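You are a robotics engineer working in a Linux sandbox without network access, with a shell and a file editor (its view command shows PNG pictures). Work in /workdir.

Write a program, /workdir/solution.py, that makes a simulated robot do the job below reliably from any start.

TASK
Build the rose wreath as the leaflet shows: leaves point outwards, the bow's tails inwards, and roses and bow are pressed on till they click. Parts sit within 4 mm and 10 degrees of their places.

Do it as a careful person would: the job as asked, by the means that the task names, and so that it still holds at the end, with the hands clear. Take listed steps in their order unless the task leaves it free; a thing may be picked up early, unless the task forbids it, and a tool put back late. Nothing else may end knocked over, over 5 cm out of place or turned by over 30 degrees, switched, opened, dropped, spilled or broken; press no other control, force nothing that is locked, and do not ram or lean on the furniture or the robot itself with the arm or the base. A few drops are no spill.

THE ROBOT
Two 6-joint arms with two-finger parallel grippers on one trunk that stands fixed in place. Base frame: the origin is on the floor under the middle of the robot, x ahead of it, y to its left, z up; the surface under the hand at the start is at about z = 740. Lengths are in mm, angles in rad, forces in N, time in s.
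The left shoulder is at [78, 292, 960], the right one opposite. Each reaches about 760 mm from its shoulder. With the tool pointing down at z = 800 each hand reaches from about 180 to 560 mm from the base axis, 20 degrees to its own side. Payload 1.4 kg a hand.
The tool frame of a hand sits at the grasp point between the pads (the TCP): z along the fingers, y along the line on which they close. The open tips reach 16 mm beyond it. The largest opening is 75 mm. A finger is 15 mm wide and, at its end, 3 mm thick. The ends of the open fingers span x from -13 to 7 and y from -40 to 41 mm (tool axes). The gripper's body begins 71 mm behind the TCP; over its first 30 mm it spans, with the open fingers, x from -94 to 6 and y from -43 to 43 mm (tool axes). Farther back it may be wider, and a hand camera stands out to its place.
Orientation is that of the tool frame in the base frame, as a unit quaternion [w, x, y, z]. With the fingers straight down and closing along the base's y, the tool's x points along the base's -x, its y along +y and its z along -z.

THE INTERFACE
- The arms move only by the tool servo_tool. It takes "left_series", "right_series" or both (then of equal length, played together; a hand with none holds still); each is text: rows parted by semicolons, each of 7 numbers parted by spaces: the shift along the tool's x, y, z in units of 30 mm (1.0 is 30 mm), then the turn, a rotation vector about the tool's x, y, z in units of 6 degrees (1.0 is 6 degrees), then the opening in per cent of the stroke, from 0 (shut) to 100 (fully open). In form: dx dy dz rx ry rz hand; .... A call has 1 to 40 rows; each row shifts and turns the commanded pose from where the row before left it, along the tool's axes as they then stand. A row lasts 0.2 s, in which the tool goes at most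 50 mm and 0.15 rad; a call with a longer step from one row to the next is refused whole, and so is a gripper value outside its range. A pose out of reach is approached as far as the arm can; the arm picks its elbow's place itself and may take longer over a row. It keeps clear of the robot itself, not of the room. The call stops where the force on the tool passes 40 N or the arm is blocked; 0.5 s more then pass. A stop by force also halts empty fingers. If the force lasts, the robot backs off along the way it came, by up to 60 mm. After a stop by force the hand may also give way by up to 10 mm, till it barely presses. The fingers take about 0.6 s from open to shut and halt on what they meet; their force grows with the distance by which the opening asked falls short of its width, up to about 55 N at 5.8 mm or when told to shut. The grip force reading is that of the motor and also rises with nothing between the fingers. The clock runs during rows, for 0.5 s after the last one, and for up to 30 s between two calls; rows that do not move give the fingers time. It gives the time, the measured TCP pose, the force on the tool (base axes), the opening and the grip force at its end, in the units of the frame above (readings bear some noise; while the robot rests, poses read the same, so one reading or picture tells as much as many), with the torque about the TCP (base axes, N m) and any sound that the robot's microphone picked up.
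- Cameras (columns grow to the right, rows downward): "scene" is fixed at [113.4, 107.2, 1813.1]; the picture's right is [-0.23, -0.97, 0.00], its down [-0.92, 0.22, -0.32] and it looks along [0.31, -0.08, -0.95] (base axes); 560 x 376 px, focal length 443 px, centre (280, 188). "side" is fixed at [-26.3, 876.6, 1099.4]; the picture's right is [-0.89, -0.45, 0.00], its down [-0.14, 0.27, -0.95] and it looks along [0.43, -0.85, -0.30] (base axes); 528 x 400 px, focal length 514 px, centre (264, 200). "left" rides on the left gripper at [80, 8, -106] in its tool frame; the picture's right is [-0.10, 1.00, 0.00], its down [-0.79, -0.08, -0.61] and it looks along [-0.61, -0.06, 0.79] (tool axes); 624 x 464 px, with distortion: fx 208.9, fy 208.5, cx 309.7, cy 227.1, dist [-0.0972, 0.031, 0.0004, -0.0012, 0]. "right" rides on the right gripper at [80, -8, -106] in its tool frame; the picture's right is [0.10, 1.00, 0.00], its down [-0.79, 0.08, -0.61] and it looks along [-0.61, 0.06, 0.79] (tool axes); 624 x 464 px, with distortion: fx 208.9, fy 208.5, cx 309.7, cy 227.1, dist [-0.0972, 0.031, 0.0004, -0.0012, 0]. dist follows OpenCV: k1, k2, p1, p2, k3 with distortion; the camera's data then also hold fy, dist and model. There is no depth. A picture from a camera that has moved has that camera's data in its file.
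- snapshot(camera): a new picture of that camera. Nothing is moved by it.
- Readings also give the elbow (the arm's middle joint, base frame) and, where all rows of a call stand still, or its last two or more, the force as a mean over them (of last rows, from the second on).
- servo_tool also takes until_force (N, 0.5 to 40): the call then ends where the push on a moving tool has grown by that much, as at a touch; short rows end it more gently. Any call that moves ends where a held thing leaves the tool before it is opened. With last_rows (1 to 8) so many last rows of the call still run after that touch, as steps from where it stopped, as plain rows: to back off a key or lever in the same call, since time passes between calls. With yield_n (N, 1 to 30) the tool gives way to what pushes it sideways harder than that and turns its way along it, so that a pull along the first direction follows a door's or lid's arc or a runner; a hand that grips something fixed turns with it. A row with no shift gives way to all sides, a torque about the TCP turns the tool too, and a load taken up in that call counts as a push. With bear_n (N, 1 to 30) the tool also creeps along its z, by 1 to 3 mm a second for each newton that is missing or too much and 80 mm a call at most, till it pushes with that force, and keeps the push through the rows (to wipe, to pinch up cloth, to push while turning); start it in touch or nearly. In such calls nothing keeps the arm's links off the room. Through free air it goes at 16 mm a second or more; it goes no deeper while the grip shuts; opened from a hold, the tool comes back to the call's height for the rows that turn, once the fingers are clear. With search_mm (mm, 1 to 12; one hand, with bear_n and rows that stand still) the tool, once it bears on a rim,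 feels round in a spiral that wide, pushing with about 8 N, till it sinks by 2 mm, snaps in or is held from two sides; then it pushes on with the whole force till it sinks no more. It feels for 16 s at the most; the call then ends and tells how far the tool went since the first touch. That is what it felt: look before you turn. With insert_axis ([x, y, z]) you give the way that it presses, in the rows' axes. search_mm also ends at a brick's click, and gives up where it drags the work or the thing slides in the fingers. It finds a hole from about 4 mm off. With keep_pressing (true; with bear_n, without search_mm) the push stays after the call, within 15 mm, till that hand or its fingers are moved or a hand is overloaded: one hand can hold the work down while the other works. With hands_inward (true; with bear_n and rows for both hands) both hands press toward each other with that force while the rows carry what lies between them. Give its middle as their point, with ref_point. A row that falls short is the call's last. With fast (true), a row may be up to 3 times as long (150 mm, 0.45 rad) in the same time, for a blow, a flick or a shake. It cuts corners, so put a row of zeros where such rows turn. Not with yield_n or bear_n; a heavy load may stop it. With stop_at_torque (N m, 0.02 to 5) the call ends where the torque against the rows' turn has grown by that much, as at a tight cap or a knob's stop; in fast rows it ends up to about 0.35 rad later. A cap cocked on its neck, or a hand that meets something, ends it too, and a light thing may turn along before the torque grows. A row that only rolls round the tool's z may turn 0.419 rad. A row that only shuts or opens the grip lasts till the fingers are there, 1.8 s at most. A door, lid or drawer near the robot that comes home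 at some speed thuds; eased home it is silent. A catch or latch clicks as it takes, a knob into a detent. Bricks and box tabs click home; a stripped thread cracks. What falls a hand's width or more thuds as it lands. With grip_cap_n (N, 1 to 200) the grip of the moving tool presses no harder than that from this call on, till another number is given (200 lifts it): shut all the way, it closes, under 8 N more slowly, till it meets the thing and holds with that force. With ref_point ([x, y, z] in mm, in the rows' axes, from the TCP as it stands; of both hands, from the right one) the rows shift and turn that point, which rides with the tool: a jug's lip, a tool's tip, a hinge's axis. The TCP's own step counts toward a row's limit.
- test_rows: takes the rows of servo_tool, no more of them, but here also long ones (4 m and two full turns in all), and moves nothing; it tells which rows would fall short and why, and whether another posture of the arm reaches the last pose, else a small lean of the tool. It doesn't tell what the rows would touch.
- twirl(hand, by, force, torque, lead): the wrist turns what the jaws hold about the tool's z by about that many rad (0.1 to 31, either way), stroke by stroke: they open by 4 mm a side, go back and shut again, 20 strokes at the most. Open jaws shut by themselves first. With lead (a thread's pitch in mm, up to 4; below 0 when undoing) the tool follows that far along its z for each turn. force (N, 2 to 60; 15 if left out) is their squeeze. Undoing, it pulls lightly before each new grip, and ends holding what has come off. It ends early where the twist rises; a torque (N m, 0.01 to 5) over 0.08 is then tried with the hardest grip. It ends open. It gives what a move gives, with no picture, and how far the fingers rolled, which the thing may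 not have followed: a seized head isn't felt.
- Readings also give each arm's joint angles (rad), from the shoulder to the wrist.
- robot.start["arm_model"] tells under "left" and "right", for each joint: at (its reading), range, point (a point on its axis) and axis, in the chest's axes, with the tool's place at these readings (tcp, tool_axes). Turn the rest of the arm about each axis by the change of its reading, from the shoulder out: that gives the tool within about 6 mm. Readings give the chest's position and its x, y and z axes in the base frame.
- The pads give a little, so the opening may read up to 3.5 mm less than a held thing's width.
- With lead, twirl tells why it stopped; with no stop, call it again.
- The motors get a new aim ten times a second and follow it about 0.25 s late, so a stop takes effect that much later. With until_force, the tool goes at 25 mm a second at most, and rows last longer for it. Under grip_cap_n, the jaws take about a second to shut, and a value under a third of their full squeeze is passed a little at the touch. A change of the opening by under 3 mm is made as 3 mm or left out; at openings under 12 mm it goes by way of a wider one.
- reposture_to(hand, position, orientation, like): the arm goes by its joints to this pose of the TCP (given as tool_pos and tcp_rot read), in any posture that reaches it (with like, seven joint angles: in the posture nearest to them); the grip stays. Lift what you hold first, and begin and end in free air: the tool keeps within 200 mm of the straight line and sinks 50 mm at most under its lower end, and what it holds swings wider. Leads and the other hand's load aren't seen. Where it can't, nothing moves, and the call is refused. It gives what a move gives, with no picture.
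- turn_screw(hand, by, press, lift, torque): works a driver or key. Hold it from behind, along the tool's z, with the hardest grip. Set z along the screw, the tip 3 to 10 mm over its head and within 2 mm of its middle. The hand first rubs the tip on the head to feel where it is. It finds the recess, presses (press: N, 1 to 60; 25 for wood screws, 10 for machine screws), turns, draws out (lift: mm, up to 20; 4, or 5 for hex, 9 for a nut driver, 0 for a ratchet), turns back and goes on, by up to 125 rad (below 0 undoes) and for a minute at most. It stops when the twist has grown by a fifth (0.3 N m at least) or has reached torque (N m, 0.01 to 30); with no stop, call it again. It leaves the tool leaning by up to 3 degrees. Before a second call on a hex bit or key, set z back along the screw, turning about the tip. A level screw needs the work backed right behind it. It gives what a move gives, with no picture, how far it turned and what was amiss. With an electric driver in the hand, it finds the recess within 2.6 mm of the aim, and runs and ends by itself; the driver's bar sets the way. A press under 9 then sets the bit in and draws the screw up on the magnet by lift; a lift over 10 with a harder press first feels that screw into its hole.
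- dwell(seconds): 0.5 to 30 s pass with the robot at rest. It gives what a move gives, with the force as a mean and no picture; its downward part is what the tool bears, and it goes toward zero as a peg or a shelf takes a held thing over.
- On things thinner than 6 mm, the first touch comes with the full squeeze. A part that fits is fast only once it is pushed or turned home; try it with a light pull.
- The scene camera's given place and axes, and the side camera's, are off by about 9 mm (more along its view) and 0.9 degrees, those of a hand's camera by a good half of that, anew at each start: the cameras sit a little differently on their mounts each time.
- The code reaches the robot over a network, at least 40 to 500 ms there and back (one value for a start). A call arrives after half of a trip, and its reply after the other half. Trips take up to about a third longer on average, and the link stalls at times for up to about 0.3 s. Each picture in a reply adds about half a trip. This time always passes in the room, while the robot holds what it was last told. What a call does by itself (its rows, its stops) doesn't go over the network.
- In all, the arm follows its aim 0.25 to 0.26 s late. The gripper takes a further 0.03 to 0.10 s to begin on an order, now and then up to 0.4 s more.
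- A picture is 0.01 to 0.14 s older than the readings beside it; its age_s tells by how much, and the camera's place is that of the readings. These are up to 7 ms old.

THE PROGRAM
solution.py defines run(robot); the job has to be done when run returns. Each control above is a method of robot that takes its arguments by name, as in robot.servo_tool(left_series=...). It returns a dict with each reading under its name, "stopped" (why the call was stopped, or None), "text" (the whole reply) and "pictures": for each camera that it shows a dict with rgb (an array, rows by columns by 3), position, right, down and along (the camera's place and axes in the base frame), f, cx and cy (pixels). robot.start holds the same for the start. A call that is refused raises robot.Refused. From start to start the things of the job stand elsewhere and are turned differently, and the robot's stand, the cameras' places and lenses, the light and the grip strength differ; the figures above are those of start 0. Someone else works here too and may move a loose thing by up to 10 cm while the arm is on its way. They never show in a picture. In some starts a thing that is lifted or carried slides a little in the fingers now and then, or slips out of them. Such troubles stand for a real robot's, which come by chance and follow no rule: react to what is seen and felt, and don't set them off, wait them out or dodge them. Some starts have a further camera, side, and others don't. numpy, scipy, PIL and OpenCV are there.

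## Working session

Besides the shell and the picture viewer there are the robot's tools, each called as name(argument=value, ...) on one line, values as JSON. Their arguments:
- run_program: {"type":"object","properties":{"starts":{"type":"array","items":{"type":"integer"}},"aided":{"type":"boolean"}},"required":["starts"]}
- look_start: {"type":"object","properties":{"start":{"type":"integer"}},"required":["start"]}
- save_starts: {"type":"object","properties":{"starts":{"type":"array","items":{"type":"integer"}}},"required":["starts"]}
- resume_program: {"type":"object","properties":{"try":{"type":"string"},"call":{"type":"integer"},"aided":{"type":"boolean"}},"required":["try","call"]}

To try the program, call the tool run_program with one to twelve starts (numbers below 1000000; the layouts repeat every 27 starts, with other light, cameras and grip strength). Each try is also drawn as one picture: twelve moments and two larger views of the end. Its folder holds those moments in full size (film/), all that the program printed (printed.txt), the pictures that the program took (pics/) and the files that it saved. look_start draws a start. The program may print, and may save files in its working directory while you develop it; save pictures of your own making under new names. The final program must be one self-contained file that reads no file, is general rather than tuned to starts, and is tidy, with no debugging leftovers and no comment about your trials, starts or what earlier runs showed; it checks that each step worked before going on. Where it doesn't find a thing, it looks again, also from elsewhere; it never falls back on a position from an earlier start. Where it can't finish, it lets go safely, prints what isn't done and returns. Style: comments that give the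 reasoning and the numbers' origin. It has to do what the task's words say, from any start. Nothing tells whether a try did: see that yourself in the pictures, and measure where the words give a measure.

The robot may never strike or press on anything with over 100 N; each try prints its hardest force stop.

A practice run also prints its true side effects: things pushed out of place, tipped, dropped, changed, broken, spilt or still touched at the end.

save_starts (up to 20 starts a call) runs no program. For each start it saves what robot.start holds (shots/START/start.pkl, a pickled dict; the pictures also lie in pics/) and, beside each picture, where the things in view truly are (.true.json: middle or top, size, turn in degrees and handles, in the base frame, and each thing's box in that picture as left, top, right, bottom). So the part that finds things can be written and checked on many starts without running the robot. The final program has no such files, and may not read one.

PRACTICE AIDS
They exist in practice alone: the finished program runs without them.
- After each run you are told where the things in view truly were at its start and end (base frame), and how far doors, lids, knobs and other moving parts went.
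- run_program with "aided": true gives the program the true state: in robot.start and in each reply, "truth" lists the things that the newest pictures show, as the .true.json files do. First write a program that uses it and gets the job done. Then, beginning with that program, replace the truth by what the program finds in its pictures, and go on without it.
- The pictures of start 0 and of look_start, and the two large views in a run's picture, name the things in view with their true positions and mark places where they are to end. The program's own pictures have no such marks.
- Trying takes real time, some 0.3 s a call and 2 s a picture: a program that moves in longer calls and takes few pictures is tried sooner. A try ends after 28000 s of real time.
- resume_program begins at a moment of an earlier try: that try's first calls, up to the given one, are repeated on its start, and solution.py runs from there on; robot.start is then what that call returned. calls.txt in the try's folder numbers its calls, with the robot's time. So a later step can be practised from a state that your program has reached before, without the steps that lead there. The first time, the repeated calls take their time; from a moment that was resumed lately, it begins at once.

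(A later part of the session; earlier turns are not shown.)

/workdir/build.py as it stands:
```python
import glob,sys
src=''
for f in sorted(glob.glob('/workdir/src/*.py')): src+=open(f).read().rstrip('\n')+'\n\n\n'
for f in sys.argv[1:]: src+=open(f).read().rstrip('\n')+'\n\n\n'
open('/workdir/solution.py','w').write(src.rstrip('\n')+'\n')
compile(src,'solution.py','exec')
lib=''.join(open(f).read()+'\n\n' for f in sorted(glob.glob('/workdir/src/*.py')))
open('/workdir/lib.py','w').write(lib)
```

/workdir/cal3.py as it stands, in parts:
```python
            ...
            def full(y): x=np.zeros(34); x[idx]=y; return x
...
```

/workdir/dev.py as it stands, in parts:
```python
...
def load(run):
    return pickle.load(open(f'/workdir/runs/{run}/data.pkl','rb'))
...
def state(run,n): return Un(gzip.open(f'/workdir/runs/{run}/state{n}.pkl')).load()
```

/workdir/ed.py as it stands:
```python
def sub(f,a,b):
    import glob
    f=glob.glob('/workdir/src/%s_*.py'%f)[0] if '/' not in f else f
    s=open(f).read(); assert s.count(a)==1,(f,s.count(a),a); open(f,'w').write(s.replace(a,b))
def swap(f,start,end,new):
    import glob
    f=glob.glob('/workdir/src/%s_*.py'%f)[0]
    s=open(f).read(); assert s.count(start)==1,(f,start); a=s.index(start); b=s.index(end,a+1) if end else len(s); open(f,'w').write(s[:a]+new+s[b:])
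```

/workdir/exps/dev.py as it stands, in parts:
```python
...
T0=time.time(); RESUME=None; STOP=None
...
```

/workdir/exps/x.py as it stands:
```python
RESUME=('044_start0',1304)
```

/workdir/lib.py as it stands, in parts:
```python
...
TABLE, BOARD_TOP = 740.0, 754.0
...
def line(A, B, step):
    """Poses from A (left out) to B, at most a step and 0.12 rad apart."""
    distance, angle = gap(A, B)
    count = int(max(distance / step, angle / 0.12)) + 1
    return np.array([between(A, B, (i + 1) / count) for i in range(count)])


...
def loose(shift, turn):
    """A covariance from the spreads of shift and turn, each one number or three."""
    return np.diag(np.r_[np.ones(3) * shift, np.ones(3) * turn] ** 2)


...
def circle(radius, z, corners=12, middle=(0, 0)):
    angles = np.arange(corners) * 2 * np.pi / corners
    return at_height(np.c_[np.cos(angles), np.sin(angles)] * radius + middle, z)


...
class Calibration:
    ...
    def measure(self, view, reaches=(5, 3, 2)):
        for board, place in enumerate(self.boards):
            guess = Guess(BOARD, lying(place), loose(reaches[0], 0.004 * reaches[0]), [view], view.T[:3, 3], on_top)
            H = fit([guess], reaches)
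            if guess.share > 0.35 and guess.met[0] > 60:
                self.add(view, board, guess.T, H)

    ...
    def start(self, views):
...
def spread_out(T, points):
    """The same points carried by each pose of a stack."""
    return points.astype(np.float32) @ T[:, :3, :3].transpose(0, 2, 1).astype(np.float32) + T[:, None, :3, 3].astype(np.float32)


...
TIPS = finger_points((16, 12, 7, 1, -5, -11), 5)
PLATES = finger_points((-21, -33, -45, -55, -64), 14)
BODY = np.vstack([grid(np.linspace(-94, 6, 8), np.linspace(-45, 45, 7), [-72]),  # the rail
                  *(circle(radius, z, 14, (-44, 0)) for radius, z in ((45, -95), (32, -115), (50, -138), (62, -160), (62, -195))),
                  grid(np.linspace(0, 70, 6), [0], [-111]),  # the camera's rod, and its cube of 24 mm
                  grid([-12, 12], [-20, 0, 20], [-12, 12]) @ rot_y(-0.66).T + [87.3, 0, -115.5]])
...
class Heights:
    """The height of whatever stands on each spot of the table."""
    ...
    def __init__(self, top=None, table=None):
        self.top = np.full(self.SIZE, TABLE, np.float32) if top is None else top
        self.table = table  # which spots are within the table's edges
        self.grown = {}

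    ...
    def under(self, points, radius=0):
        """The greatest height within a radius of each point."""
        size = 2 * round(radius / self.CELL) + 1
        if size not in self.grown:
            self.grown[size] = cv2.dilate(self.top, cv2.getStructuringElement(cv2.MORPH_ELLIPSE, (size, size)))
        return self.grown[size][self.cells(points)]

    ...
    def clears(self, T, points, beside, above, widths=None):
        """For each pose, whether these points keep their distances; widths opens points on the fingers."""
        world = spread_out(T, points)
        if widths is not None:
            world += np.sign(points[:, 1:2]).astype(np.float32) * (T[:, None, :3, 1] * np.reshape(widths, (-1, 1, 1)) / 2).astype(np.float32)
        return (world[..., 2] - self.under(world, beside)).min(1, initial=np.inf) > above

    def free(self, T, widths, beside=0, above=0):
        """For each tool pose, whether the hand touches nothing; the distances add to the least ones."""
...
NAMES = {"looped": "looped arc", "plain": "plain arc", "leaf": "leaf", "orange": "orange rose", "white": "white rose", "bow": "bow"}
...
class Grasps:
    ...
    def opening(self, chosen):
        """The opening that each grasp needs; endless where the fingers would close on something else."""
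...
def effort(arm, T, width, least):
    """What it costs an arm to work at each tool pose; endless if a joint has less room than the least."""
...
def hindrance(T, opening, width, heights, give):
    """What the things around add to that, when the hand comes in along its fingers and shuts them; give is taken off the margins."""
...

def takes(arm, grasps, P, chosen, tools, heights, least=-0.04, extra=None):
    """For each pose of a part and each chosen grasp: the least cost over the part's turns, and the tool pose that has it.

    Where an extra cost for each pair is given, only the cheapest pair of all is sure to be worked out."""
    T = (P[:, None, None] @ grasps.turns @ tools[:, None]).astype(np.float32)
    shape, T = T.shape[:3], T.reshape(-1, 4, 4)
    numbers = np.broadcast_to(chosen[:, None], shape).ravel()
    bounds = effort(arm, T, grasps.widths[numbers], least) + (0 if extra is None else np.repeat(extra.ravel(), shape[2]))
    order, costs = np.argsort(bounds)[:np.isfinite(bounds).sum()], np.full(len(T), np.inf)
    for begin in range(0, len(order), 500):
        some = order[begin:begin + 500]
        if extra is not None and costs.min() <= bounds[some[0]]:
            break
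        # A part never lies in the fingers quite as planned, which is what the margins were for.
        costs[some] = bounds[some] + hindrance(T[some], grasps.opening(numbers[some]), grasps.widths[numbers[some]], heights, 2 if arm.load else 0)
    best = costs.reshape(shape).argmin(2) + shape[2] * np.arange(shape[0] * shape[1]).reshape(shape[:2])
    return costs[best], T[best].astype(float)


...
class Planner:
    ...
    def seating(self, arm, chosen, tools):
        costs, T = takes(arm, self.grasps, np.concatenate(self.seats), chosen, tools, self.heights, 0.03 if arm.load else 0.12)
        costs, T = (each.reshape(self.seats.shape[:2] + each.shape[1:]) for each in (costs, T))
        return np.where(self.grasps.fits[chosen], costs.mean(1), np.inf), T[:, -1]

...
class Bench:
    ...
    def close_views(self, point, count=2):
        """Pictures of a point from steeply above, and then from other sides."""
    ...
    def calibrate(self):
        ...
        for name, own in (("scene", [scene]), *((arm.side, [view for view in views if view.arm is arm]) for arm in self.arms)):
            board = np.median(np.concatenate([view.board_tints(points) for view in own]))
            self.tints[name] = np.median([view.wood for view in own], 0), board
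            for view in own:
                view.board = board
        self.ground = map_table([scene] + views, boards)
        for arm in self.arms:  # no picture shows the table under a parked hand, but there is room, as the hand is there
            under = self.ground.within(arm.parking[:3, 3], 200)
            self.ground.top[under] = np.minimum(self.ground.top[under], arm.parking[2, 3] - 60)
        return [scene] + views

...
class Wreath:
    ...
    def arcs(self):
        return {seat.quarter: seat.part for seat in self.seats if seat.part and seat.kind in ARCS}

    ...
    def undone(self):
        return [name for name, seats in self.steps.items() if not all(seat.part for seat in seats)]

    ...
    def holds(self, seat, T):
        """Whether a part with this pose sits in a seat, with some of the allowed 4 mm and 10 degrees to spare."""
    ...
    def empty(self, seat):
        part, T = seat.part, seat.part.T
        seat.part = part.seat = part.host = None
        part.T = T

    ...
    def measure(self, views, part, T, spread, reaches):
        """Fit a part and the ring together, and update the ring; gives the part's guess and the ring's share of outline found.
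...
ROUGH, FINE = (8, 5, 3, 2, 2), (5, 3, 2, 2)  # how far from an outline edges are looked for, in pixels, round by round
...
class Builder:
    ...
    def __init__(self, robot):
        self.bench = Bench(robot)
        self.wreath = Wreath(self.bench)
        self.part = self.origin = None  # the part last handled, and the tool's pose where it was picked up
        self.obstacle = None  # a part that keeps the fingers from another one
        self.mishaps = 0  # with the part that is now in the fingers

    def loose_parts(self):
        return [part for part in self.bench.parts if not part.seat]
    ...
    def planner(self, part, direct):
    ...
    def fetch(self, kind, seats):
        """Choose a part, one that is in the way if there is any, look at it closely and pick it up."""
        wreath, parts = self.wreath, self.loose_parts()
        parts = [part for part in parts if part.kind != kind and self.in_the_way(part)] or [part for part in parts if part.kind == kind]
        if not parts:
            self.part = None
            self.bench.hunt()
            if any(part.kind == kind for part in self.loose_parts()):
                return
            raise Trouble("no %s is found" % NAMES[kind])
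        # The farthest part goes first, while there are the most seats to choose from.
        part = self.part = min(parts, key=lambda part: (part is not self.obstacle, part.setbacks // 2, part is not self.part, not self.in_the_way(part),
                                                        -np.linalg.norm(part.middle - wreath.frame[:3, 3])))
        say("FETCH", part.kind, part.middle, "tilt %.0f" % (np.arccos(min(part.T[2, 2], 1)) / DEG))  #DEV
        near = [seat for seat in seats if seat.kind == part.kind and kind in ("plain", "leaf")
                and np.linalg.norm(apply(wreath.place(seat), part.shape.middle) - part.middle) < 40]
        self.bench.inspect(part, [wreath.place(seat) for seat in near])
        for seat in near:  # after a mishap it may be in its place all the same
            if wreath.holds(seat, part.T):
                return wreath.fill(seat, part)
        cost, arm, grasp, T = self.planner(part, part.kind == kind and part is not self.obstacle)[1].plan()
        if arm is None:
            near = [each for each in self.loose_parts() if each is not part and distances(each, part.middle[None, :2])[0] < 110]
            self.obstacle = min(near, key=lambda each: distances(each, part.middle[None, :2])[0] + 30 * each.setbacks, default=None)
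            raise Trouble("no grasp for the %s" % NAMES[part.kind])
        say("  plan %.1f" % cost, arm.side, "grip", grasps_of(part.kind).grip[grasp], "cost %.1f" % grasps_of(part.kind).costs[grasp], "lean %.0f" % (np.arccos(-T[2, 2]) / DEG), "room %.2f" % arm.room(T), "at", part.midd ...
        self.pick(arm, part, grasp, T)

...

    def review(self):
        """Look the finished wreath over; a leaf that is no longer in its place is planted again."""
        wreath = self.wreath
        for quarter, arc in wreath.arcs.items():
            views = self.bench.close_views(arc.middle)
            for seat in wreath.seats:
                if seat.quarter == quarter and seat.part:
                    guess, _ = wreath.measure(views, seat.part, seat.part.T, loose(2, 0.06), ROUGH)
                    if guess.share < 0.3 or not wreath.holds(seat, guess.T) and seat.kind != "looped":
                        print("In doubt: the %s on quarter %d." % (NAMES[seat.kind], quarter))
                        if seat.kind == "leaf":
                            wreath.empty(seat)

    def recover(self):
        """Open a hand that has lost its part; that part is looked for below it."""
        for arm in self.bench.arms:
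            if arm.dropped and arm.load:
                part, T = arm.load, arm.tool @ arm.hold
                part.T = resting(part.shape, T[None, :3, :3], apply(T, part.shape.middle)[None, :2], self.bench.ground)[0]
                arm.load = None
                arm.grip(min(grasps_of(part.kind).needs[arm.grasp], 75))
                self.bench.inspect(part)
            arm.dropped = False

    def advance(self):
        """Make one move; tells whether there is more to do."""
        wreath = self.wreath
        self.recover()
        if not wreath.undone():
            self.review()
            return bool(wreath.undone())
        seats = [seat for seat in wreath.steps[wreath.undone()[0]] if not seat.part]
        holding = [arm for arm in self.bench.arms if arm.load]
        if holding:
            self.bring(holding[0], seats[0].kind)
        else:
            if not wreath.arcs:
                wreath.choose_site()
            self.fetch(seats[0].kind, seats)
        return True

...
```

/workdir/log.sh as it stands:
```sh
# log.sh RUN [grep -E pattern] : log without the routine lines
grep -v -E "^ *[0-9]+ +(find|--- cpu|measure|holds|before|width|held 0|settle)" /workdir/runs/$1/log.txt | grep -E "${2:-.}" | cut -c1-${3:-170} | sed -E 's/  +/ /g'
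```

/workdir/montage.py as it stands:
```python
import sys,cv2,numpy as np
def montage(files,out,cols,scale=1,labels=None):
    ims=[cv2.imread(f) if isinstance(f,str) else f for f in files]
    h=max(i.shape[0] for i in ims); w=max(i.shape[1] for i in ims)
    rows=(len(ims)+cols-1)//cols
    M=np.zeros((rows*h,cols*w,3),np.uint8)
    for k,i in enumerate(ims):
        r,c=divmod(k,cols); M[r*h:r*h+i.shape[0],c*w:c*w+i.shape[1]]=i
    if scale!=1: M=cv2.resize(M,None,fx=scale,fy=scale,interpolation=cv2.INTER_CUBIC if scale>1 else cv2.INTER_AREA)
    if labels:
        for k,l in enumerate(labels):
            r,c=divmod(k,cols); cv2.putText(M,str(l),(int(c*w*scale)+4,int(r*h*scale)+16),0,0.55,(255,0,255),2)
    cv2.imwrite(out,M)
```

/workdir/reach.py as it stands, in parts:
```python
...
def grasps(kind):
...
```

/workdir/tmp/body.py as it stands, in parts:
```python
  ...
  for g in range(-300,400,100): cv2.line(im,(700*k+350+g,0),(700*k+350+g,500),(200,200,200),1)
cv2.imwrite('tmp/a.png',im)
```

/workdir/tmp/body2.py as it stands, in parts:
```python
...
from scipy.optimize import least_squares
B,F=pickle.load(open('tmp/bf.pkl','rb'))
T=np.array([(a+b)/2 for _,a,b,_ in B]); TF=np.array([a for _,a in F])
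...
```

```bash
cd /workdir && export OMP_NUM_THREADS=1 && cat > tmp/body3.py <<'E'
from seen import *
B,F=pickle.load(open('tmp/bf.pkl','rb'))
T=np.array([b for _,a,b,_ in B]+[a for _,a in F])
im=np.full((700,1400,3),255,np.uint8)
op=lambda P:P+np.sign(P[:,1:2])*[0,37,0]
for C,c in ((BODY[BODY[:,0]>20],(0,160,0)),(BODY[BODY[:,0]<20],(255,0,0)),(op(PLATES),(0,0,255)),(op(TIPS),(0,0,0))):
    for x in spread_out(T,C).reshape(-1,3): 
        cv2.circle(im,(int(x[0]*2),int(2*(1060-x[2]))),1,c,-1)
        if x[2]<830 : cv2.circle(im,(int(1050-x[1]),int(650-2*x[0])),1,c,-1)
for g in range(0,400,50): cv2.line(im,(2*g,0),(2*g,700),(200,200,200),1); cv2.line(im,(0,2*(1060-750-g)),(700,2*(1060-750-g)),(200,200,200),1); cv2.putText(im,str(750+g),(0,2*(310-g)),0,.5,(0,0,0))
cv2.imwrite('tmp/a.png',im)
E
python3 tmp/body3.py
```

```text
(no output)
```

View /workdir/tmp/a.png

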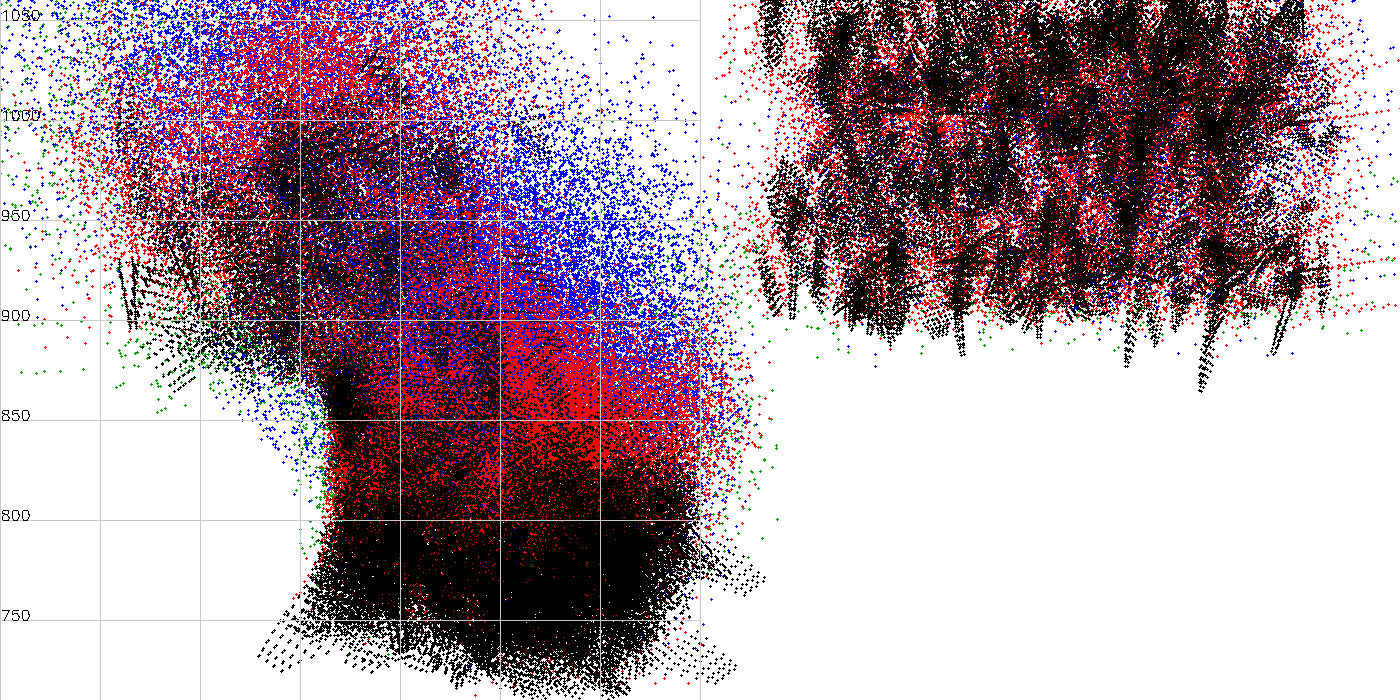

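```bash
cd /workdir && export OMP_NUM_THREADS=1 && cat > tmp/body4.py <<'E'
from seen import *
B,F=pickle.load(open('tmp/bf.pkl','rb'))
T=np.array([a for _,a,b,_ in B]); T0=np.array([b for _,a,b,_ in B])
for X,Z in ((160,880),(165,885),(170,890),(175,890),(180,895)):
    h=Heights(); h.top[:int((X-60)/2)]=Z
    hi=lambda T:np.array([h.clears(T,p,s,-40,np.full(len(T),75) if o else None)&True for p,s,o in ((TIPS,2,1),(BODY,8,0),(PLATES,8,1))])
    h.top[h.top<750]=0
    f=h.free(T,75); print(X,Z,'missed',f.sum(),'of',len(T),T[f][:6,:3,3].round().tolist())
E
python3 tmp/body4.py; python3 - <<'E'
import pickle
for s in (0,5,13,22): print(pickle.load(open(f'/workdir/shots/{s}/start.pkl','rb'))['chest position'])
E
```

```text
160 880 missed 9 of 335 [[130.0, 23.0, 926.0], [180.0, -236.0, 954.0], [145.0, -140.0, 956.0], [183.0, 181.0, 959.0], [114.0, -5.0, 954.0], [113.0, 29.0, 956.0]]
165 885 missed 8 of 335 [[130.0, 23.0, 926.0], [180.0, -236.0, 954.0], [145.0, -140.0, 956.0], [183.0, 181.0, 959.0], [114.0, -5.0, 954.0], [113.0, 29.0, 956.0]]
170 890 missed 7 of 335 [[180.0, -236.0, 954.0], [145.0, -140.0, 956.0], [183.0, 181.0, 959.0], [114.0, -5.0, 954.0], [113.0, 29.0, 956.0], [113.0, 180.0, 974.0]]
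175 890 missed 7 of 335 [[180.0, -236.0, 954.0], [145.0, -140.0, 956.0], [183.0, 181.0, 959.0], [114.0, -5.0, 954.0], [113.0, 29.0, 956.0], [113.0, 180.0, 974.0]]
180 895 missed 7 of 335 [[180.0, -236.0, 954.0], [145.0, -140.0, 956.0], [183.0, 181.0, 959.0], [114.0, -5.0, 954.0], [113.0, 29.0, 956.0], [113.0, 180.0, 974.0]]
[-0.0, 0.1, 959.9]
[0.1, 0.0, 960.0]
[0.0, -0.1, 960.1]
[-0.0, 0.1, 960.1]
```

```bash
cd /workdir && export OMP_NUM_THREADS=1 && cat > tmp/t3.py <<'E'
from seen import *
b=state('045_start0',1511); part=b.part
ways,pl=b.planner(part,True); g=pl.grasps
plain=np.flatnonzero(g.fits&(g.costs<0.7))
for arm in b.bench.arms:
    P=np.concatenate(pl.seats)
    for k,p in enumerate(P):
        T=(p@g.held[plain]).astype(np.float32)
        e=effort(arm,T,g.widths[plain],0.12); op=g.opening(plain)
        h=hindrance(T,op,g.widths[plain],pl.heights,0); h2=hindrance(T,op,g.widths[plain],pl.heights,2)
        print(arm.side,k,np.isfinite(e).sum(),np.isfinite(op).sum(),np.isfinite(h).sum(),np.isfinite(e+h).sum(),np.isfinite(e+h2).sum(), np.flatnonzero(np.isfinite(e+h)))
print(op[np.isfinite(op)].min())
E
python3 tmp/t3.py
```

```text
left 0 96 384 9 9 37 [261 348 349 350 351 352 353 355 357]
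left 1 88 384 60 48 64 [ 46  48  50  52  54 142 144 146 148 149 150 151 152 153 154 155 157 159 238 240 242 243 244 245 246 247 248 249 250 251 253 255 334 336 337 338 339 340 341 342 343 344 345 346 347 348 349 351]
left 2 72 384 5 5 35 [261 352 353 355 357]
left 3 88 384 60 48 64 [ 46  48  50  52  54 142 144 146 148 149 150 151 152 153 154 155 157 159 238 240 242 243 244 245 246 247 248 249 250 251 253 255 334 336 337 338 339 340 341 342 343 344 345 346 347 348 349 351]
right 0 20 384 9 0 16 []
right 1 16 384 60 0 7 []
right 2 0 384 5 0 0 []
right 3 16 384 60 0 7 []
50.77956771850586
```

```bash
cd /workdir && cat > tmp/e.py <<'E'
from ed import *
sub('f','''        self.top = np.full(self.SIZE, TABLE, np.float32) if top is None else top
        self.table = table''','''        if top is None:
            top = np.full(self.SIZE, TABLE, np.float32)
            top[:54] = 888  # the arms keep clear of the robot's own bar, which test_rows shows to end at x = 168
        self.top, self.table = top, table''')
sub('f','''        self.top, self.table = top, table  # which spots are within the table's edges''','''        self.top, self.table = top, table  # the second tells which spots are within the table's edges''')
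sub('f','''        size = 2 * round(radius / self.CELL) + 1''','''        size = 2 * max(round(radius / self.CELL), 0) + 1''')
sub('h','''            self.ground.top[under] = np.minimum(self.ground.top[under], arm.parking[2, 3] - 60)''','''            self.ground.top[under] = np.minimum(self.ground.top, np.maximum(Heights().top, arm.parking[2, 3] - 60))[under]''')
# give
sub('g','''def takes(arm, grasps, P, chosen, tools, heights, least=-0.04, extra=None):''','''def takes(arm, grasps, P, chosen, tools, heights, least=-0.04, extra=None, give=0.0):''')
sub('g','''        # A part never lies in the fingers quite as planned, which is what the margins were for.
        costs[some] = bounds[some] + hindrance(T[some], grasps.opening(numbers[some]), grasps.widths[numbers[some]], heights, 2 if arm.load else 0)''','''        # A part never lies in the fingers quite as planned, which is what the margins were for.
        costs[some] = bounds[some] + hindrance(T[some], grasps.opening(numbers[some]), grasps.widths[numbers[some]], heights, give + 2 * bool(arm.load))''')
sub('g','''        costs, T = takes(arm, self.grasps, np.concatenate(self.seats), chosen, tools, self.heights, 0.03 if arm.load else 0.12)''','''        give = 1.5 * (self.part.setbacks >= 1)  # a seat between other parts may leave little room
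        costs, T = takes(arm, self.grasps, np.concatenate(self.seats), chosen, tools, self.heights, 0.03 if arm.load else 0.12, give=give)''')
swap('k','    def review(self):','    def recover(self):','''    def review(self):
        """Look the wreath over; a part that is out of its place is taken again, unless it has clicked on or carries others."""
        wreath, self.step = self.wreath, None
        for quarter, arc in wreath.arcs.items():
            views = self.bench.close_views(arc.middle)
            for seat in wreath.seats:
                if seat.quarter == quarter and seat.part and seat.kind != "looped":
                    guess, _ = wreath.measure(views, seat.part, seat.part.T, loose(2, 0.06), ROUGH)
                    if guess.best_share < 0.35 or not wreath.holds(seat, guess.T):
                        print("In doubt: the %s on quarter %d." % (NAMES[seat.kind], quarter))
                        if seat.kind in ("plain", "leaf") and not any(part.host is seat.part for part in self.bench.parts):
                            self.part = seat.part
                            wreath.empty(seat)

''')
swap('k','        if not wreath.undone():\n            self.review()','        holding = ','''        if self.step and self.step not in wreath.undone():
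            self.review()
        if not wreath.undone():
            return False
        seats = [seat for seat in wreath.steps[wreath.undone()[0]] if not seat.part]
''')
sub('k','''        if holding:
            self.bring''','''        if holding:
            self.step = wreath.undone()[0] if wreath.arcs else None
            self.bring''')
sub('k','''        self.mishaps = 0  # with the part that is now in the fingers
''','''        self.mishaps = 0  # with the part that is now in the fingers
        self.step = None  # the leaflet's step that is to be checked once it is done
''')
sub('k','''key=lambda part: (part is not self.obstacle, part.setbacks // 2, part is not self.part, not''','''key=lambda part: (part is not self.obstacle, part.setbacks // 2, part is not self.part, not''')
E
python3 tmp/e.py; echo "" > exps/x.py; sed -i 's/u=b.bench.ground.within(a.parking\[:3,3\],200).*/b.bench.ground.top[:54]=888/' exps/dev.py; python3 build.py exps/dev.py exps/x.py; free -m; nproc
```

```text
               total        used        free      shared  buff/cache   available
Mem:            3984         348        3491          13         371        3636
Swap:              0           0           0
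2
```

run_program(starts=[1,3,5,7,9], aided=true)

```text
start 1: the program ran to its end; ended at 3043 s after 1847 calls; force stops 0; side effects: none; picture: runs/048_start1/film.png
truly, at the start (base frame, mm): looped wreath arc middle [612.0, 96.0, 751.0], turned 34.0 degrees; plain wreath arc middle [596.0, 347.0, 764.0], turned -78.0 degrees; plain wreath arc middle [488.0, 389.0, 765.0], turned -86.0 degrees; plain wreath arc middle [420.0, 384.0, 765.0], turned -86.0 degrees; leaf sprig middle [438.0, 44.0, 742.0], turned 73.0 degrees; leaf sprig middle [527.0, -210.0, 759.0], turned 0.0 degrees; leaf sprig middle [436.0, -366.0, 742.0], turned 153.0 degrees; leaf sprig middle [317.0, -127.0, 742.0], turned -65.0 degrees; leaf sprig middle [671.0, -52.0, 742.0], turned -145.0 degrees; wreath rose middle [367.0, -300.0, 770.0], turned -150.0 degrees; wreath rose middle [363.0, -38.0, 756.0], turned -156.0 degrees; wreath rose middle [453.0, -273.0, 770.0], turned 119.0 degrees; wreath rose middle [559.0, -45.0, 756.0], turned -35.0 degrees; wreath rose middle [404.0, 127.0, 756.0], turned -53.0 degrees; wreath rose middle [585.0, -111.0, 770.0], turned -91.0 degrees; satin bow middle [304.0, 393.0, 756.0], turned 152.0 degrees
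truly, at the end (base frame, mm): looped wreath arc middle [501.0, 117.0, 751.0], turned -82.0 degrees; plain wreath arc middle [407.0, 175.0, 751.0], turned 8.0 degrees; plain wreath arc middle [425.0, 37.0, 751.0], turned -172.0 degrees; plain wreath arc middle [347.0, 97.0, 751.0], turned 99.0 degrees; leaf sprig middle [518.0, 69.0, 759.0], turned -20.0 degrees; leaf sprig middle [432.0, -2.0, 759.0], turned -82.0 degrees; leaf sprig middle [309.0, 90.0, 759.0], turned -171.0 degrees; leaf sprig middle [503.0, 170.0, 759.0], turned 36.0 degrees; leaf sprig middle [400.0, 214.0, 759.0], turned 98.0 degrees; wreath rose middle [396.0, 29.0, 770.0], turned -112.0 degrees; wreath rose middle [436.0, 184.0, 770.0], turned 177.0 degrees; wreath rose middle [339.0, 126.0, 770.0], turned 33.0 degrees; wreath rose middle [348.0, 65.0, 770.0], turned 22.0 degrees; wreath rose middle [458.0, 38.0, 770.0], turned 150.0 degrees; wreath rose middle [374.0, 174.0, 770.0], turned 121.0 degrees; satin bow middle [476.0, 115.0, 769.0], turned -81.0 degrees
Setback: the leaf does not go into its slot
Setback: the orange rose does not click on
Setback: the white rose does not click on
Setback: the white rose does not click on
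Setback: the white rose has been moved
Setback: the white rose has been moved
The wreath is built.

start 3: the program ran to its end; ended at 3544 s after 1753 calls; force stops 0; side effects: none; picture: runs/048_start3/film.png
truly, at the start (base frame, mm): looped wreath arc middle [519.0, -14.0, 751.0], turned 80.0 degrees; plain wreath arc middle [544.0, 260.0, 765.0], turned 98.0 degrees; plain wreath arc middle [468.0, 235.0, 765.0], turned 98.0 degrees; plain wreath arc middle [391.0, 266.0, 765.0], turned -85.0 degrees; leaf sprig middle [394.0, 64.0, 742.0], turned -86.0 degrees; leaf sprig middle [477.0, -310.0, 759.0], turned 0.0 degrees; leaf sprig middle [595.0, -174.0, 742.0], turned 138.0 degrees; leaf sprig middle [293.0, -460.0, 742.0], turned -127.0 degrees; leaf sprig middle [417.0, -509.0, 742.0], turned -60.0 degrees; wreath rose middle [616.0, -365.0, 756.0], turned 26.0 degrees; wreath rose middle [253.0, -302.0, 756.0], turned 29.0 degrees; wreath rose middle [385.0, -330.0, 770.0], turned -108.0 degrees; wreath rose middle [361.0, -43.0, 756.0], turned -113.0 degrees; wreath rose middle [266.0, -222.0, 756.0], turned -135.0 degrees; wreath rose middle [260.0, -75.0, 756.0], turned 125.0 degrees; satin bow middle [309.0, 89.0, 754.0], turned -3.0 degrees
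truly, at the end (base frame, mm): looped wreath arc middle [327.0, 51.0, 751.0], turned 95.0 degrees; plain wreath arc middle [409.0, 125.0, 751.0], turned 4.0 degrees; plain wreath arc middle [482.0, 61.0, 751.0], turned -85.0 degrees; plain wreath arc middle [417.0, -12.0, 751.0], turned -176.0 degrees; leaf sprig middle [421.0, -52.0, 759.0], turned -85.0 degrees; leaf sprig middle [405.0, 165.0, 759.0], turned 94.0 degrees; leaf sprig middle [595.0, -175.0, 742.0], turned 138.0 degrees; leaf sprig middle [313.0, 100.0, 759.0], turned 157.0 degrees; leaf sprig middle [522.0, 65.0, 759.0], turned 5.0 degrees; wreath rose middle [616.0, -365.0, 756.0], turned 26.0 degrees; wreath rose middle [252.0, -302.0, 756.0], turned 29.0 degrees; wreath rose middle [295.0, -303.0, 762.0], turned 2.0 degrees; wreath rose middle [430.0, -215.0, 785.0], turned 126.0 degrees; wreath rose middle [265.0, -222.0, 756.0], turned -134.0 degrees; wreath rose middle [260.0, -75.0, 756.0], turned 126.0 degrees; satin bow middle [492.0, -105.0, 755.0], turned -126.0 degrees
Setback: the plain arc does not sit in its place
In doubt: the plain arc on quarter 1.
Setback: the leaf does not go into its slot
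Setback: the leaf is not where it was
Setback: the leaf is not where it was
Setback: the leaf is not where it was
Setback: the leaf is not where it was
Setback: the leaf is not where it was
Setback: the leaf is not where it was
Setback: the leaf is not where it was
Setback: the leaf is not where it was
Setback: the leaf is not where it was
Setback: the leaf is not where it was
Setback: the leaf was not gripped well
Setback: the leaf is not where it was
Setback: no leaf is found
Setback: no leaf is found
Setback: no leaf is found
Not done: the five leaves, the orange roses, the white roses, the bow.

start 5: the program ran to its end; ended at 1684 s after 796 calls; force stops 0; side effects: none; picture: runs/048_start5/film.png
truly, at the start (base frame, mm): looped wreath arc middle [561.0, 70.0, 751.0], turned 78.0 degrees; plain wreath arc middle [588.0, 358.0, 758.0], turned -112.0 degrees; plain wreath arc middle [466.0, 374.0, 765.0], turned -106.0 degrees; plain wreath arc middle [400.0, 393.0, 765.0], turned -106.0 degrees; leaf sprig middle [294.0, 4.0, 742.0], turned 113.0 degrees; leaf sprig middle [477.0, -210.0, 759.0], turned 0.0 degrees; leaf sprig middle [577.0, -237.0, 742.0], turned -73.0 degrees; leaf sprig middle [558.0, -134.0, 749.0], turned 150.0 degrees; leaf sprig middle [681.0, -336.0, 742.0], turned 55.0 degrees; wreath rose middle [275.0, -107.0, 756.0], turned 115.0 degrees; wreath rose middle [327.0, -233.0, 770.0], turned 68.0 degrees; wreath rose middle [383.0, -152.0, 770.0], turned 85.0 degrees; wreath rose middle [385.0, -369.0, 756.0], turned 24.0 degrees; wreath rose middle [456.0, -369.0, 756.0], turned -30.0 degrees; wreath rose middle [394.0, -16.0, 756.0], turned 28.0 degrees; satin bow middle [395.0, 133.0, 754.0],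 turned 129.0 degrees
truly, at the end (base frame, mm): looped wreath arc middle [344.0, 112.0, 751.0], turned 34.0 degrees; plain wreath arc middle [331.0, 2.0, 751.0], turned 123.0 degrees; plain wreath arc middle [427.0, -20.0, 751.0], turned -147.0 degrees; plain wreath arc middle [449.0, 77.0, 751.0], turned -56.0 degrees; leaf sprig middle [481.0, 100.0, 759.0], turned 34.0 degrees; leaf sprig middle [632.0, -66.0, 750.0], turned -97.0 degrees; leaf sprig middle [577.0, -237.0, 742.0], turned -73.0 degrees; leaf sprig middle [295.0, 91.0, 759.0], turned 152.0 degrees; leaf sprig middle [380.0, 148.0, 759.0], turned 96.0 degrees; wreath rose middle [275.0, -107.0, 756.0], turned 115.0 degrees; wreath rose middle [327.0, -233.0, 770.0], turned 68.0 degrees; wreath rose middle [383.0, -152.0, 770.0], turned 85.0 degrees; wreath rose middle [385.0, -369.0, 756.0], turned 24.0 degrees; wreath rose middle [456.0, -369.0, 756.0], turned -30.0 degrees; wreath rose middle [416.0, -260.0, 770.0], turned 8.0 degrees; satin bow middle [482.0, 206.0, 754.0], turned 150.0 degrees
Setback: the plain arc is not where it was
Setback: stopped in row 1 (right hand): the held thing left the tool; the commanded pose is now the measured one
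Setback: no grasp for the leaf
Setback: the leaf was not gripped well
Setback: the leaf is not where it was
Setback: no grasp for the leaf
Setback: no grasp for the leaf
Setback: no grasp for the leaf
Setback: no grasp for the leaf
Setback: no grasp for the leaf
Setback: no grasp for the leaf
Setback: no grasp for the leaf
Setback: no grasp for the leaf
Setback: no grasp for the leaf
Setback: no grasp for the leaf
Not done: the five leaves, the orange roses, the white roses, the bow.

start 7: the program ran to its end; ended at 125 s after 47 calls; force stops 0; side effects: none; picture: runs/048_start7/film.png
truly, at the start (base frame, mm): looped wreath arc middle [593.0, 39.0, 751.0], turned -86.0 degrees; plain wreath arc middle [649.0, 253.0, 762.0], turned 59.0 degrees; plain wreath arc middle [536.0, 359.0, 765.0], turned -91.0 degrees; plain wreath arc middle [468.0, 360.0, 765.0], turned -91.0 degrees; leaf sprig middle [366.0, -46.0, 742.0], turned 6.0 degrees; leaf sprig middle [529.0, -219.0, 759.0], turned 2.0 degrees; leaf sprig middle [311.0, -328.0, 742.0], turned -80.0 degrees; leaf sprig middle [631.0, -110.0, 742.0], turned -38.0 degrees; leaf sprig middle [626.0, -188.0, 742.0], turned -63.0 degrees; wreath rose middle [496.0, 2.0, 756.0], turned -16.0 degrees; wreath rose middle [591.0, -346.0, 760.0], turned -8.0 degrees; wreath rose middle [454.0, -221.0, 770.0], turned -88.0 degrees; wreath rose middle [320.0, -188.0, 756.0], turned -122.0 degrees; wreath rose middle [435.0, -390.0, 756.0], turned -103.0 degrees; wreath rose middle [418.0, 45.0, 756.0], turned -109.0 degrees; satin bow middle [323.0, 120.0, 754.0], turned 1.0 degrees
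truly, at the end (base frame, mm): looped wreath arc middle [593.0, 39.0, 751.0], turned -86.0 degrees; plain wreath arc middle [649.0, 253.0, 762.0], turned 59.0 degrees; plain wreath arc middle [536.0, 359.0, 765.0], turned -91.0 degrees; plain wreath arc middle [468.0, 360.0, 765.0], turned -91.0 degrees; leaf sprig middle [366.0, -46.0, 742.0], turned 6.0 degrees; leaf sprig middle [529.0, -219.0, 759.0], turned 2.0 degrees; leaf sprig middle [311.0, -328.0, 742.0], turned -80.0 degrees; leaf sprig middle [631.0, -110.0, 742.0], turned -38.0 degrees; leaf sprig middle [626.0, -188.0, 742.0], turned -63.0 degrees; wreath rose middle [496.0, 2.0, 756.0], turned -16.0 degrees; wreath rose middle [591.0, -346.0, 760.0], turned -8.0 degrees; wreath rose middle [454.0, -221.0, 770.0], turned -88.0 degrees; wreath rose middle [320.0, -188.0, 756.0], turned -122.0 degrees; wreath rose middle [435.0, -390.0, 756.0], turned -103.0 degrees; wreath rose middle [418.0, 45.0, 756.0], turned -109.0 degrees; satin bow middle [323.0, 120.0, 754.0], turned 1.0 degrees
solution.py:1169: RuntimeWarning: invalid value encountered in arccos
  search.last = [(round(float(q), 2), kind[0], round(np.arccos(min(g.T[2, 2], 1)) / DEG)) for q, g in zip(qualities, guesses)]  #DEV
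py", line 1169, in search
    search.last = [(round(float(q), 2), kind[0], round(np.arccos(min(g.T[2, 2], 1)) / DEG)) for q, g in zip(qualities, guesses)]  #DEV
                                                 ~~~~~^^^^^^^^^^^^^^^^^^^^^^^^^^^^^^^^^^^^
ValueError: cannot convert float NaN to integer

start 9: the program ran to its end; ended at 2781 s after 1357 calls; force stops 0; side effects: none; picture: runs/048_start9/film.png
truly, at the start (base frame, mm): looped wreath arc middle [559.0, 37.0, 751.0], turned -41.0 degrees; plain wreath arc middle [528.0, 267.0, 765.0], turned -121.0 degrees; plain wreath arc middle [432.0, 273.0, 765.0], turned -99.0 degrees; plain wreath arc middle [365.0, 284.0, 765.0], turned -99.0 degrees; leaf sprig middle [452.0, -95.0, 742.0], turned 67.0 degrees; leaf sprig middle [483.0, -304.0, 759.0], turned -3.0 degrees; leaf sprig middle [627.0, -163.0, 742.0], turned 15.0 degrees; leaf sprig middle [288.0, -131.0, 742.0], turned -77.0 degrees; leaf sprig middle [568.0, -355.0, 749.0], turned -158.0 degrees; wreath rose middle [551.0, -463.0, 756.0], turned -61.0 degrees; wreath rose middle [325.0, -406.0, 770.0], turned -118.0 degrees; wreath rose middle [408.0, -300.0, 770.0], turned -93.0 degrees; wreath rose middle [374.0, -196.0, 770.0], turned 150.0 degrees; wreath rose middle [502.0, -225.0, 770.0], turned 6.0 degrees; wreath rose middle [374.0, -83.0, 756.0], turned -124.0 degrees; satin bow middle [273.0, 302.0, 768.0], turned -161.0 degrees
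truly, at the end (base frame, mm): looped wreath arc middle [477.0, 54.0, 751.0], turned -85.0 degrees; plain wreath arc middle [386.0, 115.0, 751.0], turned 6.0 degrees; plain wreath arc middle [321.0, 41.0, 751.0], turned 95.0 degrees; plain wreath arc middle [395.0, -23.0, 751.0], turned -174.0 degrees; leaf sprig middle [482.0, 108.0, 759.0], turned 33.0 degrees; leaf sprig middle [491.0, 5.0, 759.0], turned -23.0 degrees; leaf sprig middle [381.0, 155.0, 759.0], turned 96.0 degrees; leaf sprig middle [400.0, -62.0, 759.0], turned -84.0 degrees; leaf sprig middle [282.0, 36.0, 759.0], turned -175.0 degrees; wreath rose middle [365.0, -30.0, 770.0], turned 160.0 degrees; wreath rose middle [314.0, 70.0, 770.0], turned 23.0 degrees; wreath rose middle [415.0, 123.0, 770.0], turned 151.0 degrees; wreath rose middle [319.0, 8.0, 770.0], turned -21.0 degrees; wreath rose middle [353.0, 116.0, 770.0], turned -72.0 degrees; wreath rose middle [428.0, -24.0, 770.0], turned -42.0 degrees; satin bow middle [452.0, 53.0, 769.0], turned -85.0 degrees
Setback: the looped arc is not where it was
Setback: the looped arc is not where it was
In doubt: the plain arc on quarter 1.
Setback: no free way for the left arm
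Setback: no free way for the left arm
Setback: no free way for the left arm
Setback: no free way for the left arm
Setback: no free way for the left arm
Setback: no free way for the left arm
Setback: no free way for the left arm
Setback: the white rose has been moved
Setback: the white rose has been moved
The wreath is built.
```

```bash
cd /workdir; for s in 1 3 5 9; do grep cpu runs/048_start$s/log.txt | tail -1; done; ./log.sh 048_start3 "FETCH|BRING|plan|SETB|missing|!!" 120 | head -120
```

```text
1846 --- cpu 198 real 2034 mem 519
1752 --- cpu 346 real 2182 mem 512
 795 --- cpu 136 real 957 mem 519
1356 --- cpu 237 real 1634 mem 459
 57 missing []
 57 FETCH bow [311.8 81.3 754.1] tilt 0
 62 plan 4.3 right grip 1 cost 0.0 lean 8 room 0.31 at [313.1 81.4 752.5]
 76 BRING 4.2 seat None [ 520. -156.4 762.4] lean 8 room 0.27
 88 FETCH white [359.4 -52.6 755.5] tilt 1
 93 plan 3.7 right grip 0 cost 0.0 lean 1 room 0.35 at [359.8 -53.3 755.2]
 103 BRING 3.7 seat None [ 395.6 -265.5 780.4] lean 3 room 0.53
 110 FETCH leaf [396.4 54. 741.7] tilt 33
 115 plan 10.8 right grip 0 cost 0.2 lean 3 room 0.22 at [397.5 53.9 740.3]
 130 BRING 10.5 seat None [ 293.1 -167.2 761.3] lean 6 room 0.76
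 137 FETCH looped [519.5 -28.1 750.4] tilt 0
 142 plan 1.3 right grip 2 cost 1.1 lean 15 room 0.19 at [518.5 -28. 749.1]
 161 BRING 0.1 seat (0, 0) [331.5 -21.6 764.2] lean 15 room 0.42
 175 FETCH plain [553.7 244.6 764.2] tilt 1
 179 plan 0.3 left grip 0 cost 0.2 lean 1 room 0.33 at [552.5 245.3 765.4]
 194 BRING 0.0 seat (3, 0) [382.1 97.5 761.4] lean 1 room 0.56
 237 FETCH plain [399.9 256.1 765.7] tilt 0
 244 plan 0.7 left grip 0 cost 0.6 lean 15 room 0.30 at [399.3 256.7 765.1]
 252 BRING 0.1 seat (1, 0) [420.6 -62.3 760.9] lean 15 room 0.21
 315 SETBACK the plain arc does not sit in its place
 315 FETCH plain [418.9 -48.5 755.4] tilt 6
 334 FETCH plain [420. -49.9 750.8] tilt 0
 341 FETCH plain [475.9 221.8 765.7] tilt 0
 348 plan 0.4 left grip 0 cost 0.2 lean 8 room 0.23 at [474.9 221.7 765. ]
 357 BRING 0.2 seat (2, 0) [481.2 38.5 759.6] lean 7 room 0.17
 440 FETCH leaf [ 401.6 -522.7 741.2] tilt 33
 447 plan 0.7 right grip 0 cost 0.2 lean 11 room 0.26 at [ 401.5 -521.6 740.2]
 460 BRING 0.4 seat (3, -1) [379.3 122.8 782.3] lean 21 room 0.19
 715 SETBACK the leaf does not go into its slot
 715 BRING 0.6 seat (2, -1) [515.6 51.8 777.5] lean 31 room 0.22
 742 FETCH leaf [ 280. -469.1 740.8] tilt 33
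 747 plan 1.1 right grip 0 cost 0.2 lean 10 room 0.52 at [ 279.2 -468.7 741.7]
 755 BRING 0.8 seat (0, -1) [308.7 84.1 781.9] lean 21 room 0.26
 795 FETCH leaf [ 466.5 -324.1 758.5] tilt 3
 801 plan 0.8 right grip 0 cost 0.0 lean 27 room 0.75 at [ 467.8 -322.9 758.5]
 811 BRING 0.5 seat (3, -1) [400.2 146.2 776. ] lean 30 room 0.22
1013 FETCH leaf [ 588.9 -191.4 741.7] tilt 33
1058 SETBACK the leaf is not where it was
1058 FETCH leaf [ 299.5 -156.9 743.3] tilt 34
1111 SETBACK the leaf is not where it was
1111 FETCH leaf [ 278.1 -123.7 741.2] tilt 33
1165 SETBACK the leaf is not where it was
1165 FETCH leaf [ 278.3 -123.8 741.3] tilt 33
1220 SETBACK the leaf is not where it was
1220 FETCH leaf [ 278.2 -123.8 741.4] tilt 33
1271 SETBACK the leaf is not where it was
1271 FETCH leaf [ 278.1 -123.8 741.4] tilt 33
1322 SETBACK the leaf is not where it was
1322 FETCH leaf [ 278.2 -123.8 741.5] tilt 33
1373 SETBACK the leaf is not where it was
1373 FETCH leaf [ 278. -123.8 741.5] tilt 33
1425 SETBACK the leaf is not where it was
1425 FETCH leaf [ 278. -124. 741.6] tilt 33
1476 SETBACK the leaf is not where it was
1476 FETCH leaf [ 278.2 -123.9 741.4] tilt 33
1525 SETBACK the leaf is not where it was
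1525 FETCH leaf [ 278.1 -123.9 741.6] tilt 33
1529 plan 0.6 right grip 0 cost 0.2 lean 18 room 0.60 at [ 277.4 -123.1 741.8]
1548 SETBACK the leaf was not gripped well
1548 FETCH leaf [ 297.7 -125.4 743.4] tilt 34
1589 SETBACK the leaf is not where it was
1589 FETCH leaf [ 270.3 -122. 741.8] tilt 34
1595 plan 0.6 right grip 0 cost 0.2 lean 17 room 0.57 at [ 270.3 -122.2 741.1]
1605 BRING 0.3 seat (1, 1) [421.2 -65.6 781.2] lean 15 room 0.28
1684 SETBACK no leaf is found
1714 SETBACK no leaf is found
1752 SETBACK no leaf is found
```

```bash
cd /workdir && export OMP_NUM_THREADS=1; awk '$1>=1013 && $1<=1170' runs/048_start3/log.txt | cut -c1-170 | sed -E 's/  +/ /g' | grep -v "cpu" | head -40; python3 seen.py 048_start3 100 1013-1130 6 - look
```

```text
1013 measure [ 1.2 0.1 -0.6 -3. -0. -1.1] [110. 149.] [166. 199.] ring 0.84 [ 0.6 -1. 0.6] [ 0.9 -0.6 0.6] [ 0.7 -0.4 0.6] [ 0.8 -0.5 0.5]
1013 holds leaf 3 [ 0.4 -0.4 0.4] [-0.6 2.8 -0.3]
1013 FETCH leaf [ 588.9 -191.4 741.7] tilt 33
1025 find None [ 340 -130] heat 0.61 quality 0.00 [(0.02, 'l', 48), (0.04, 'l', 49), (0.04, 'l', 92), (0.05, 'l', 54), (0.02, 'l', 32)]
1025 find leaf [525 105] heat 0.55 quality 0.11 [(0.0, 'l', 20), (0.05, 'l', 149), (0.11, 'l', 29), (0.11, 'l', 59), (0.01, 'l', 141)]
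1025 find None [ 420 -220] heat 0.49 quality 0.00 [(0.0, 'l', 20), (0.05, 'l', 149), (0.11, 'l', 29), (0.11, 'l', 59), (0.01, 'l', 141)]
1025 find None [500 130] heat 0.43 quality 0.00 [(0.0, 'l', 20), (0.05, 'l', 149), (0.11, 'l', 29), (0.11, 'l', 59), (0.01, 'l', 141)]
1031 find leaf [ 340 -130] heat 0.61 quality 0.09 close [(0.09, 'l', 15), (0.06, 'l', 49), (0.08, 'l', 142), (0.09, 'l', 79), (0.06, 'l', 21)]
1040 find leaf [525 105] heat 0.55 quality 0.10 close [(0.1, 'l', 36), (0.09, 'l', 81), (0.0, 'l', 141), (0.0, 'l', 128), (0.0, 'l', 52)]
1049 find leaf [ 420 -220] heat 0.49 quality 0.12 close [(0.12, 'l', 126), (0.0, 'l', 133), (0.11, 'l', 121)]
1058 find leaf [500 130] heat 0.43 quality 0.11 close [(0.11, 'l', 113), (0.0, 'l', 83), (0.0, 'l', 22), (0.0, 'l', 123), (0.0, 'l', 44)]
1058 SETBACK the leaf is not where it was
1058 FETCH leaf [ 299.5 -156.9 743.3] tilt 34
1072 find leaf [445 60] heat 0.83 quality 0.16 [(0.16, 'l', 148), (0.0, 'l', 66), (0.0, 'l', 36), (0.0, 'l', 6), (0.0, 'l', 109)]
1072 find leaf [415 80] heat 0.72 quality 0.33 [(0.0, 'l', 41), (0.0, 'l', 74), (0.0, 'l', 117), (0.0, 'l', 11), (0.33, 'l', 76)]
1072 find leaf [ 275 -125] heat 0.70 quality 0.61 [(0.61, 'l', 34), (0.24, 'l', 50)]
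1072 find leaf [450 30] heat 0.59 quality 0.18 [(0.14, 'l', 111), (0.0, 'l', 81), (0.0, 'l', 34), (0.18, 'l', 108), (0.0, 'l', 148)]
1072 find None [430 205] heat 0.55 quality 0.00 [(0.14, 'l', 111), (0.0, 'l', 81), (0.0, 'l', 34), (0.18, 'l', 108), (0.0, 'l', 148)]
1081 find leaf [445 60] heat 0.83 quality 0.00 close [(0.0, 'l', 60), (0.0, 'l', 107), (0.0, 'l', 77), (0.0, 'l', 30), (0.0, 'l', 110)]
1087 find leaf [415 80] heat 0.72 quality 0.00 close [(0.0, 'l', 116), (0.0, 'l', 19), (0.0, 'l', 125), (0.0, 'l', 15), (0.0, 'l', 54)]
1096 find leaf [ 275 -125] heat 0.70 quality 0.56 close [(0.56, 'l', 33), (0.26, 'l', 144), (0.25, 'l', 59), (0.33, 'l', 34)]
1105 find leaf [450 30] heat 0.59 quality 0.03 close [(0.0, 'l', 40), (0.0, 'l', 104), (0.03, 'l', 156), (0.0, 'l', 10), (0.0, 'l', 48)]
1111 find leaf [430 205] heat 0.55 quality 0.02 close [(0.02, 'l', 120), (0.0, 'l', 132), (0.0, 'l', 123)]
1111 SETBACK the leaf is not where it was
1111 FETCH leaf [ 278.1 -123.7 741.2] tilt 33
1126 find leaf [420 80] heat 0.82 quality 0.00 [(0.0, 'l', 73), (0.0, 'l', 133), (0.0, 'l', 10), (0.0, 'l', 103), (0.0, 'l', 131)]
1126 find leaf [450 55] heat 0.76 quality 0.34 [(0.0, 'l', 35), (0.34, 'l', 141), (0.02, 'l', 64), (0.0, 'l', 1), (0.0, 'l', 35)]
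1126 find leaf [410 195] heat 0.60 quality 0.06 [(0.0, 'l', 162), (0.0, 'l', 33), (0.0, 'l', 5), (0.0, 'l', 136), (0.06, 'l', 34)]
1126 find leaf [ 275 -125] heat 0.59 quality 0.51 [(0.29, 'l', 32), (0.51, 'l', 33), (0.24, 'l', 127), (0.23, 'l', 70)]
1126 find leaf [390 75] heat 0.59 quality 0.11 [(0.0, 'l', 69), (0.11, 'l', 9), (0.0, 'l', 143), (0.0, 'l', 114), (0.01, 'l', 162)]
1136 find leaf [420 80] heat 0.82 quality 0.10 close [(0.06, 'l', 20), (0.0, 'l', 137), (0.09, 'l', 140), (0.0, 'l', 70), (0.1, 'l', 105)]
1142 find leaf [450 55] heat 0.76 quality 0.00 close [(0.0, 'l', 27), (0.0, 'l', 58), (0.0, 'l', 104), (0.0, 'l', 15), (0.0, 'l', 72)]
1148 find leaf [410 195] heat 0.60 quality 0.22 close [(0.06, 'l', 103), (0.0, 'l', 42), (0.07, 'l', 8), (0.0, 'l', 157), (0.22, 'l', 37)]
1157 find leaf [ 275 -125] heat 0.59 quality 0.55 close [(0.25, 'l', 149), (0.28, 'l', 65), (0.55, 'l', 33), (0.23, 'l', 86), (0.3, 'l', 38)]
1165 find leaf [390 75] heat 0.59 quality 0.00 close [(0.0, 'l', 131), (0.0, 'l', 29), (0.0, 'l', 69), (0.0, 'l', 36), (0.0, 'l', 70)]
1165 SETBACK the leaf is not where it was
1165 FETCH leaf [ 278.3 -123.8 741.3] tilt 33
```

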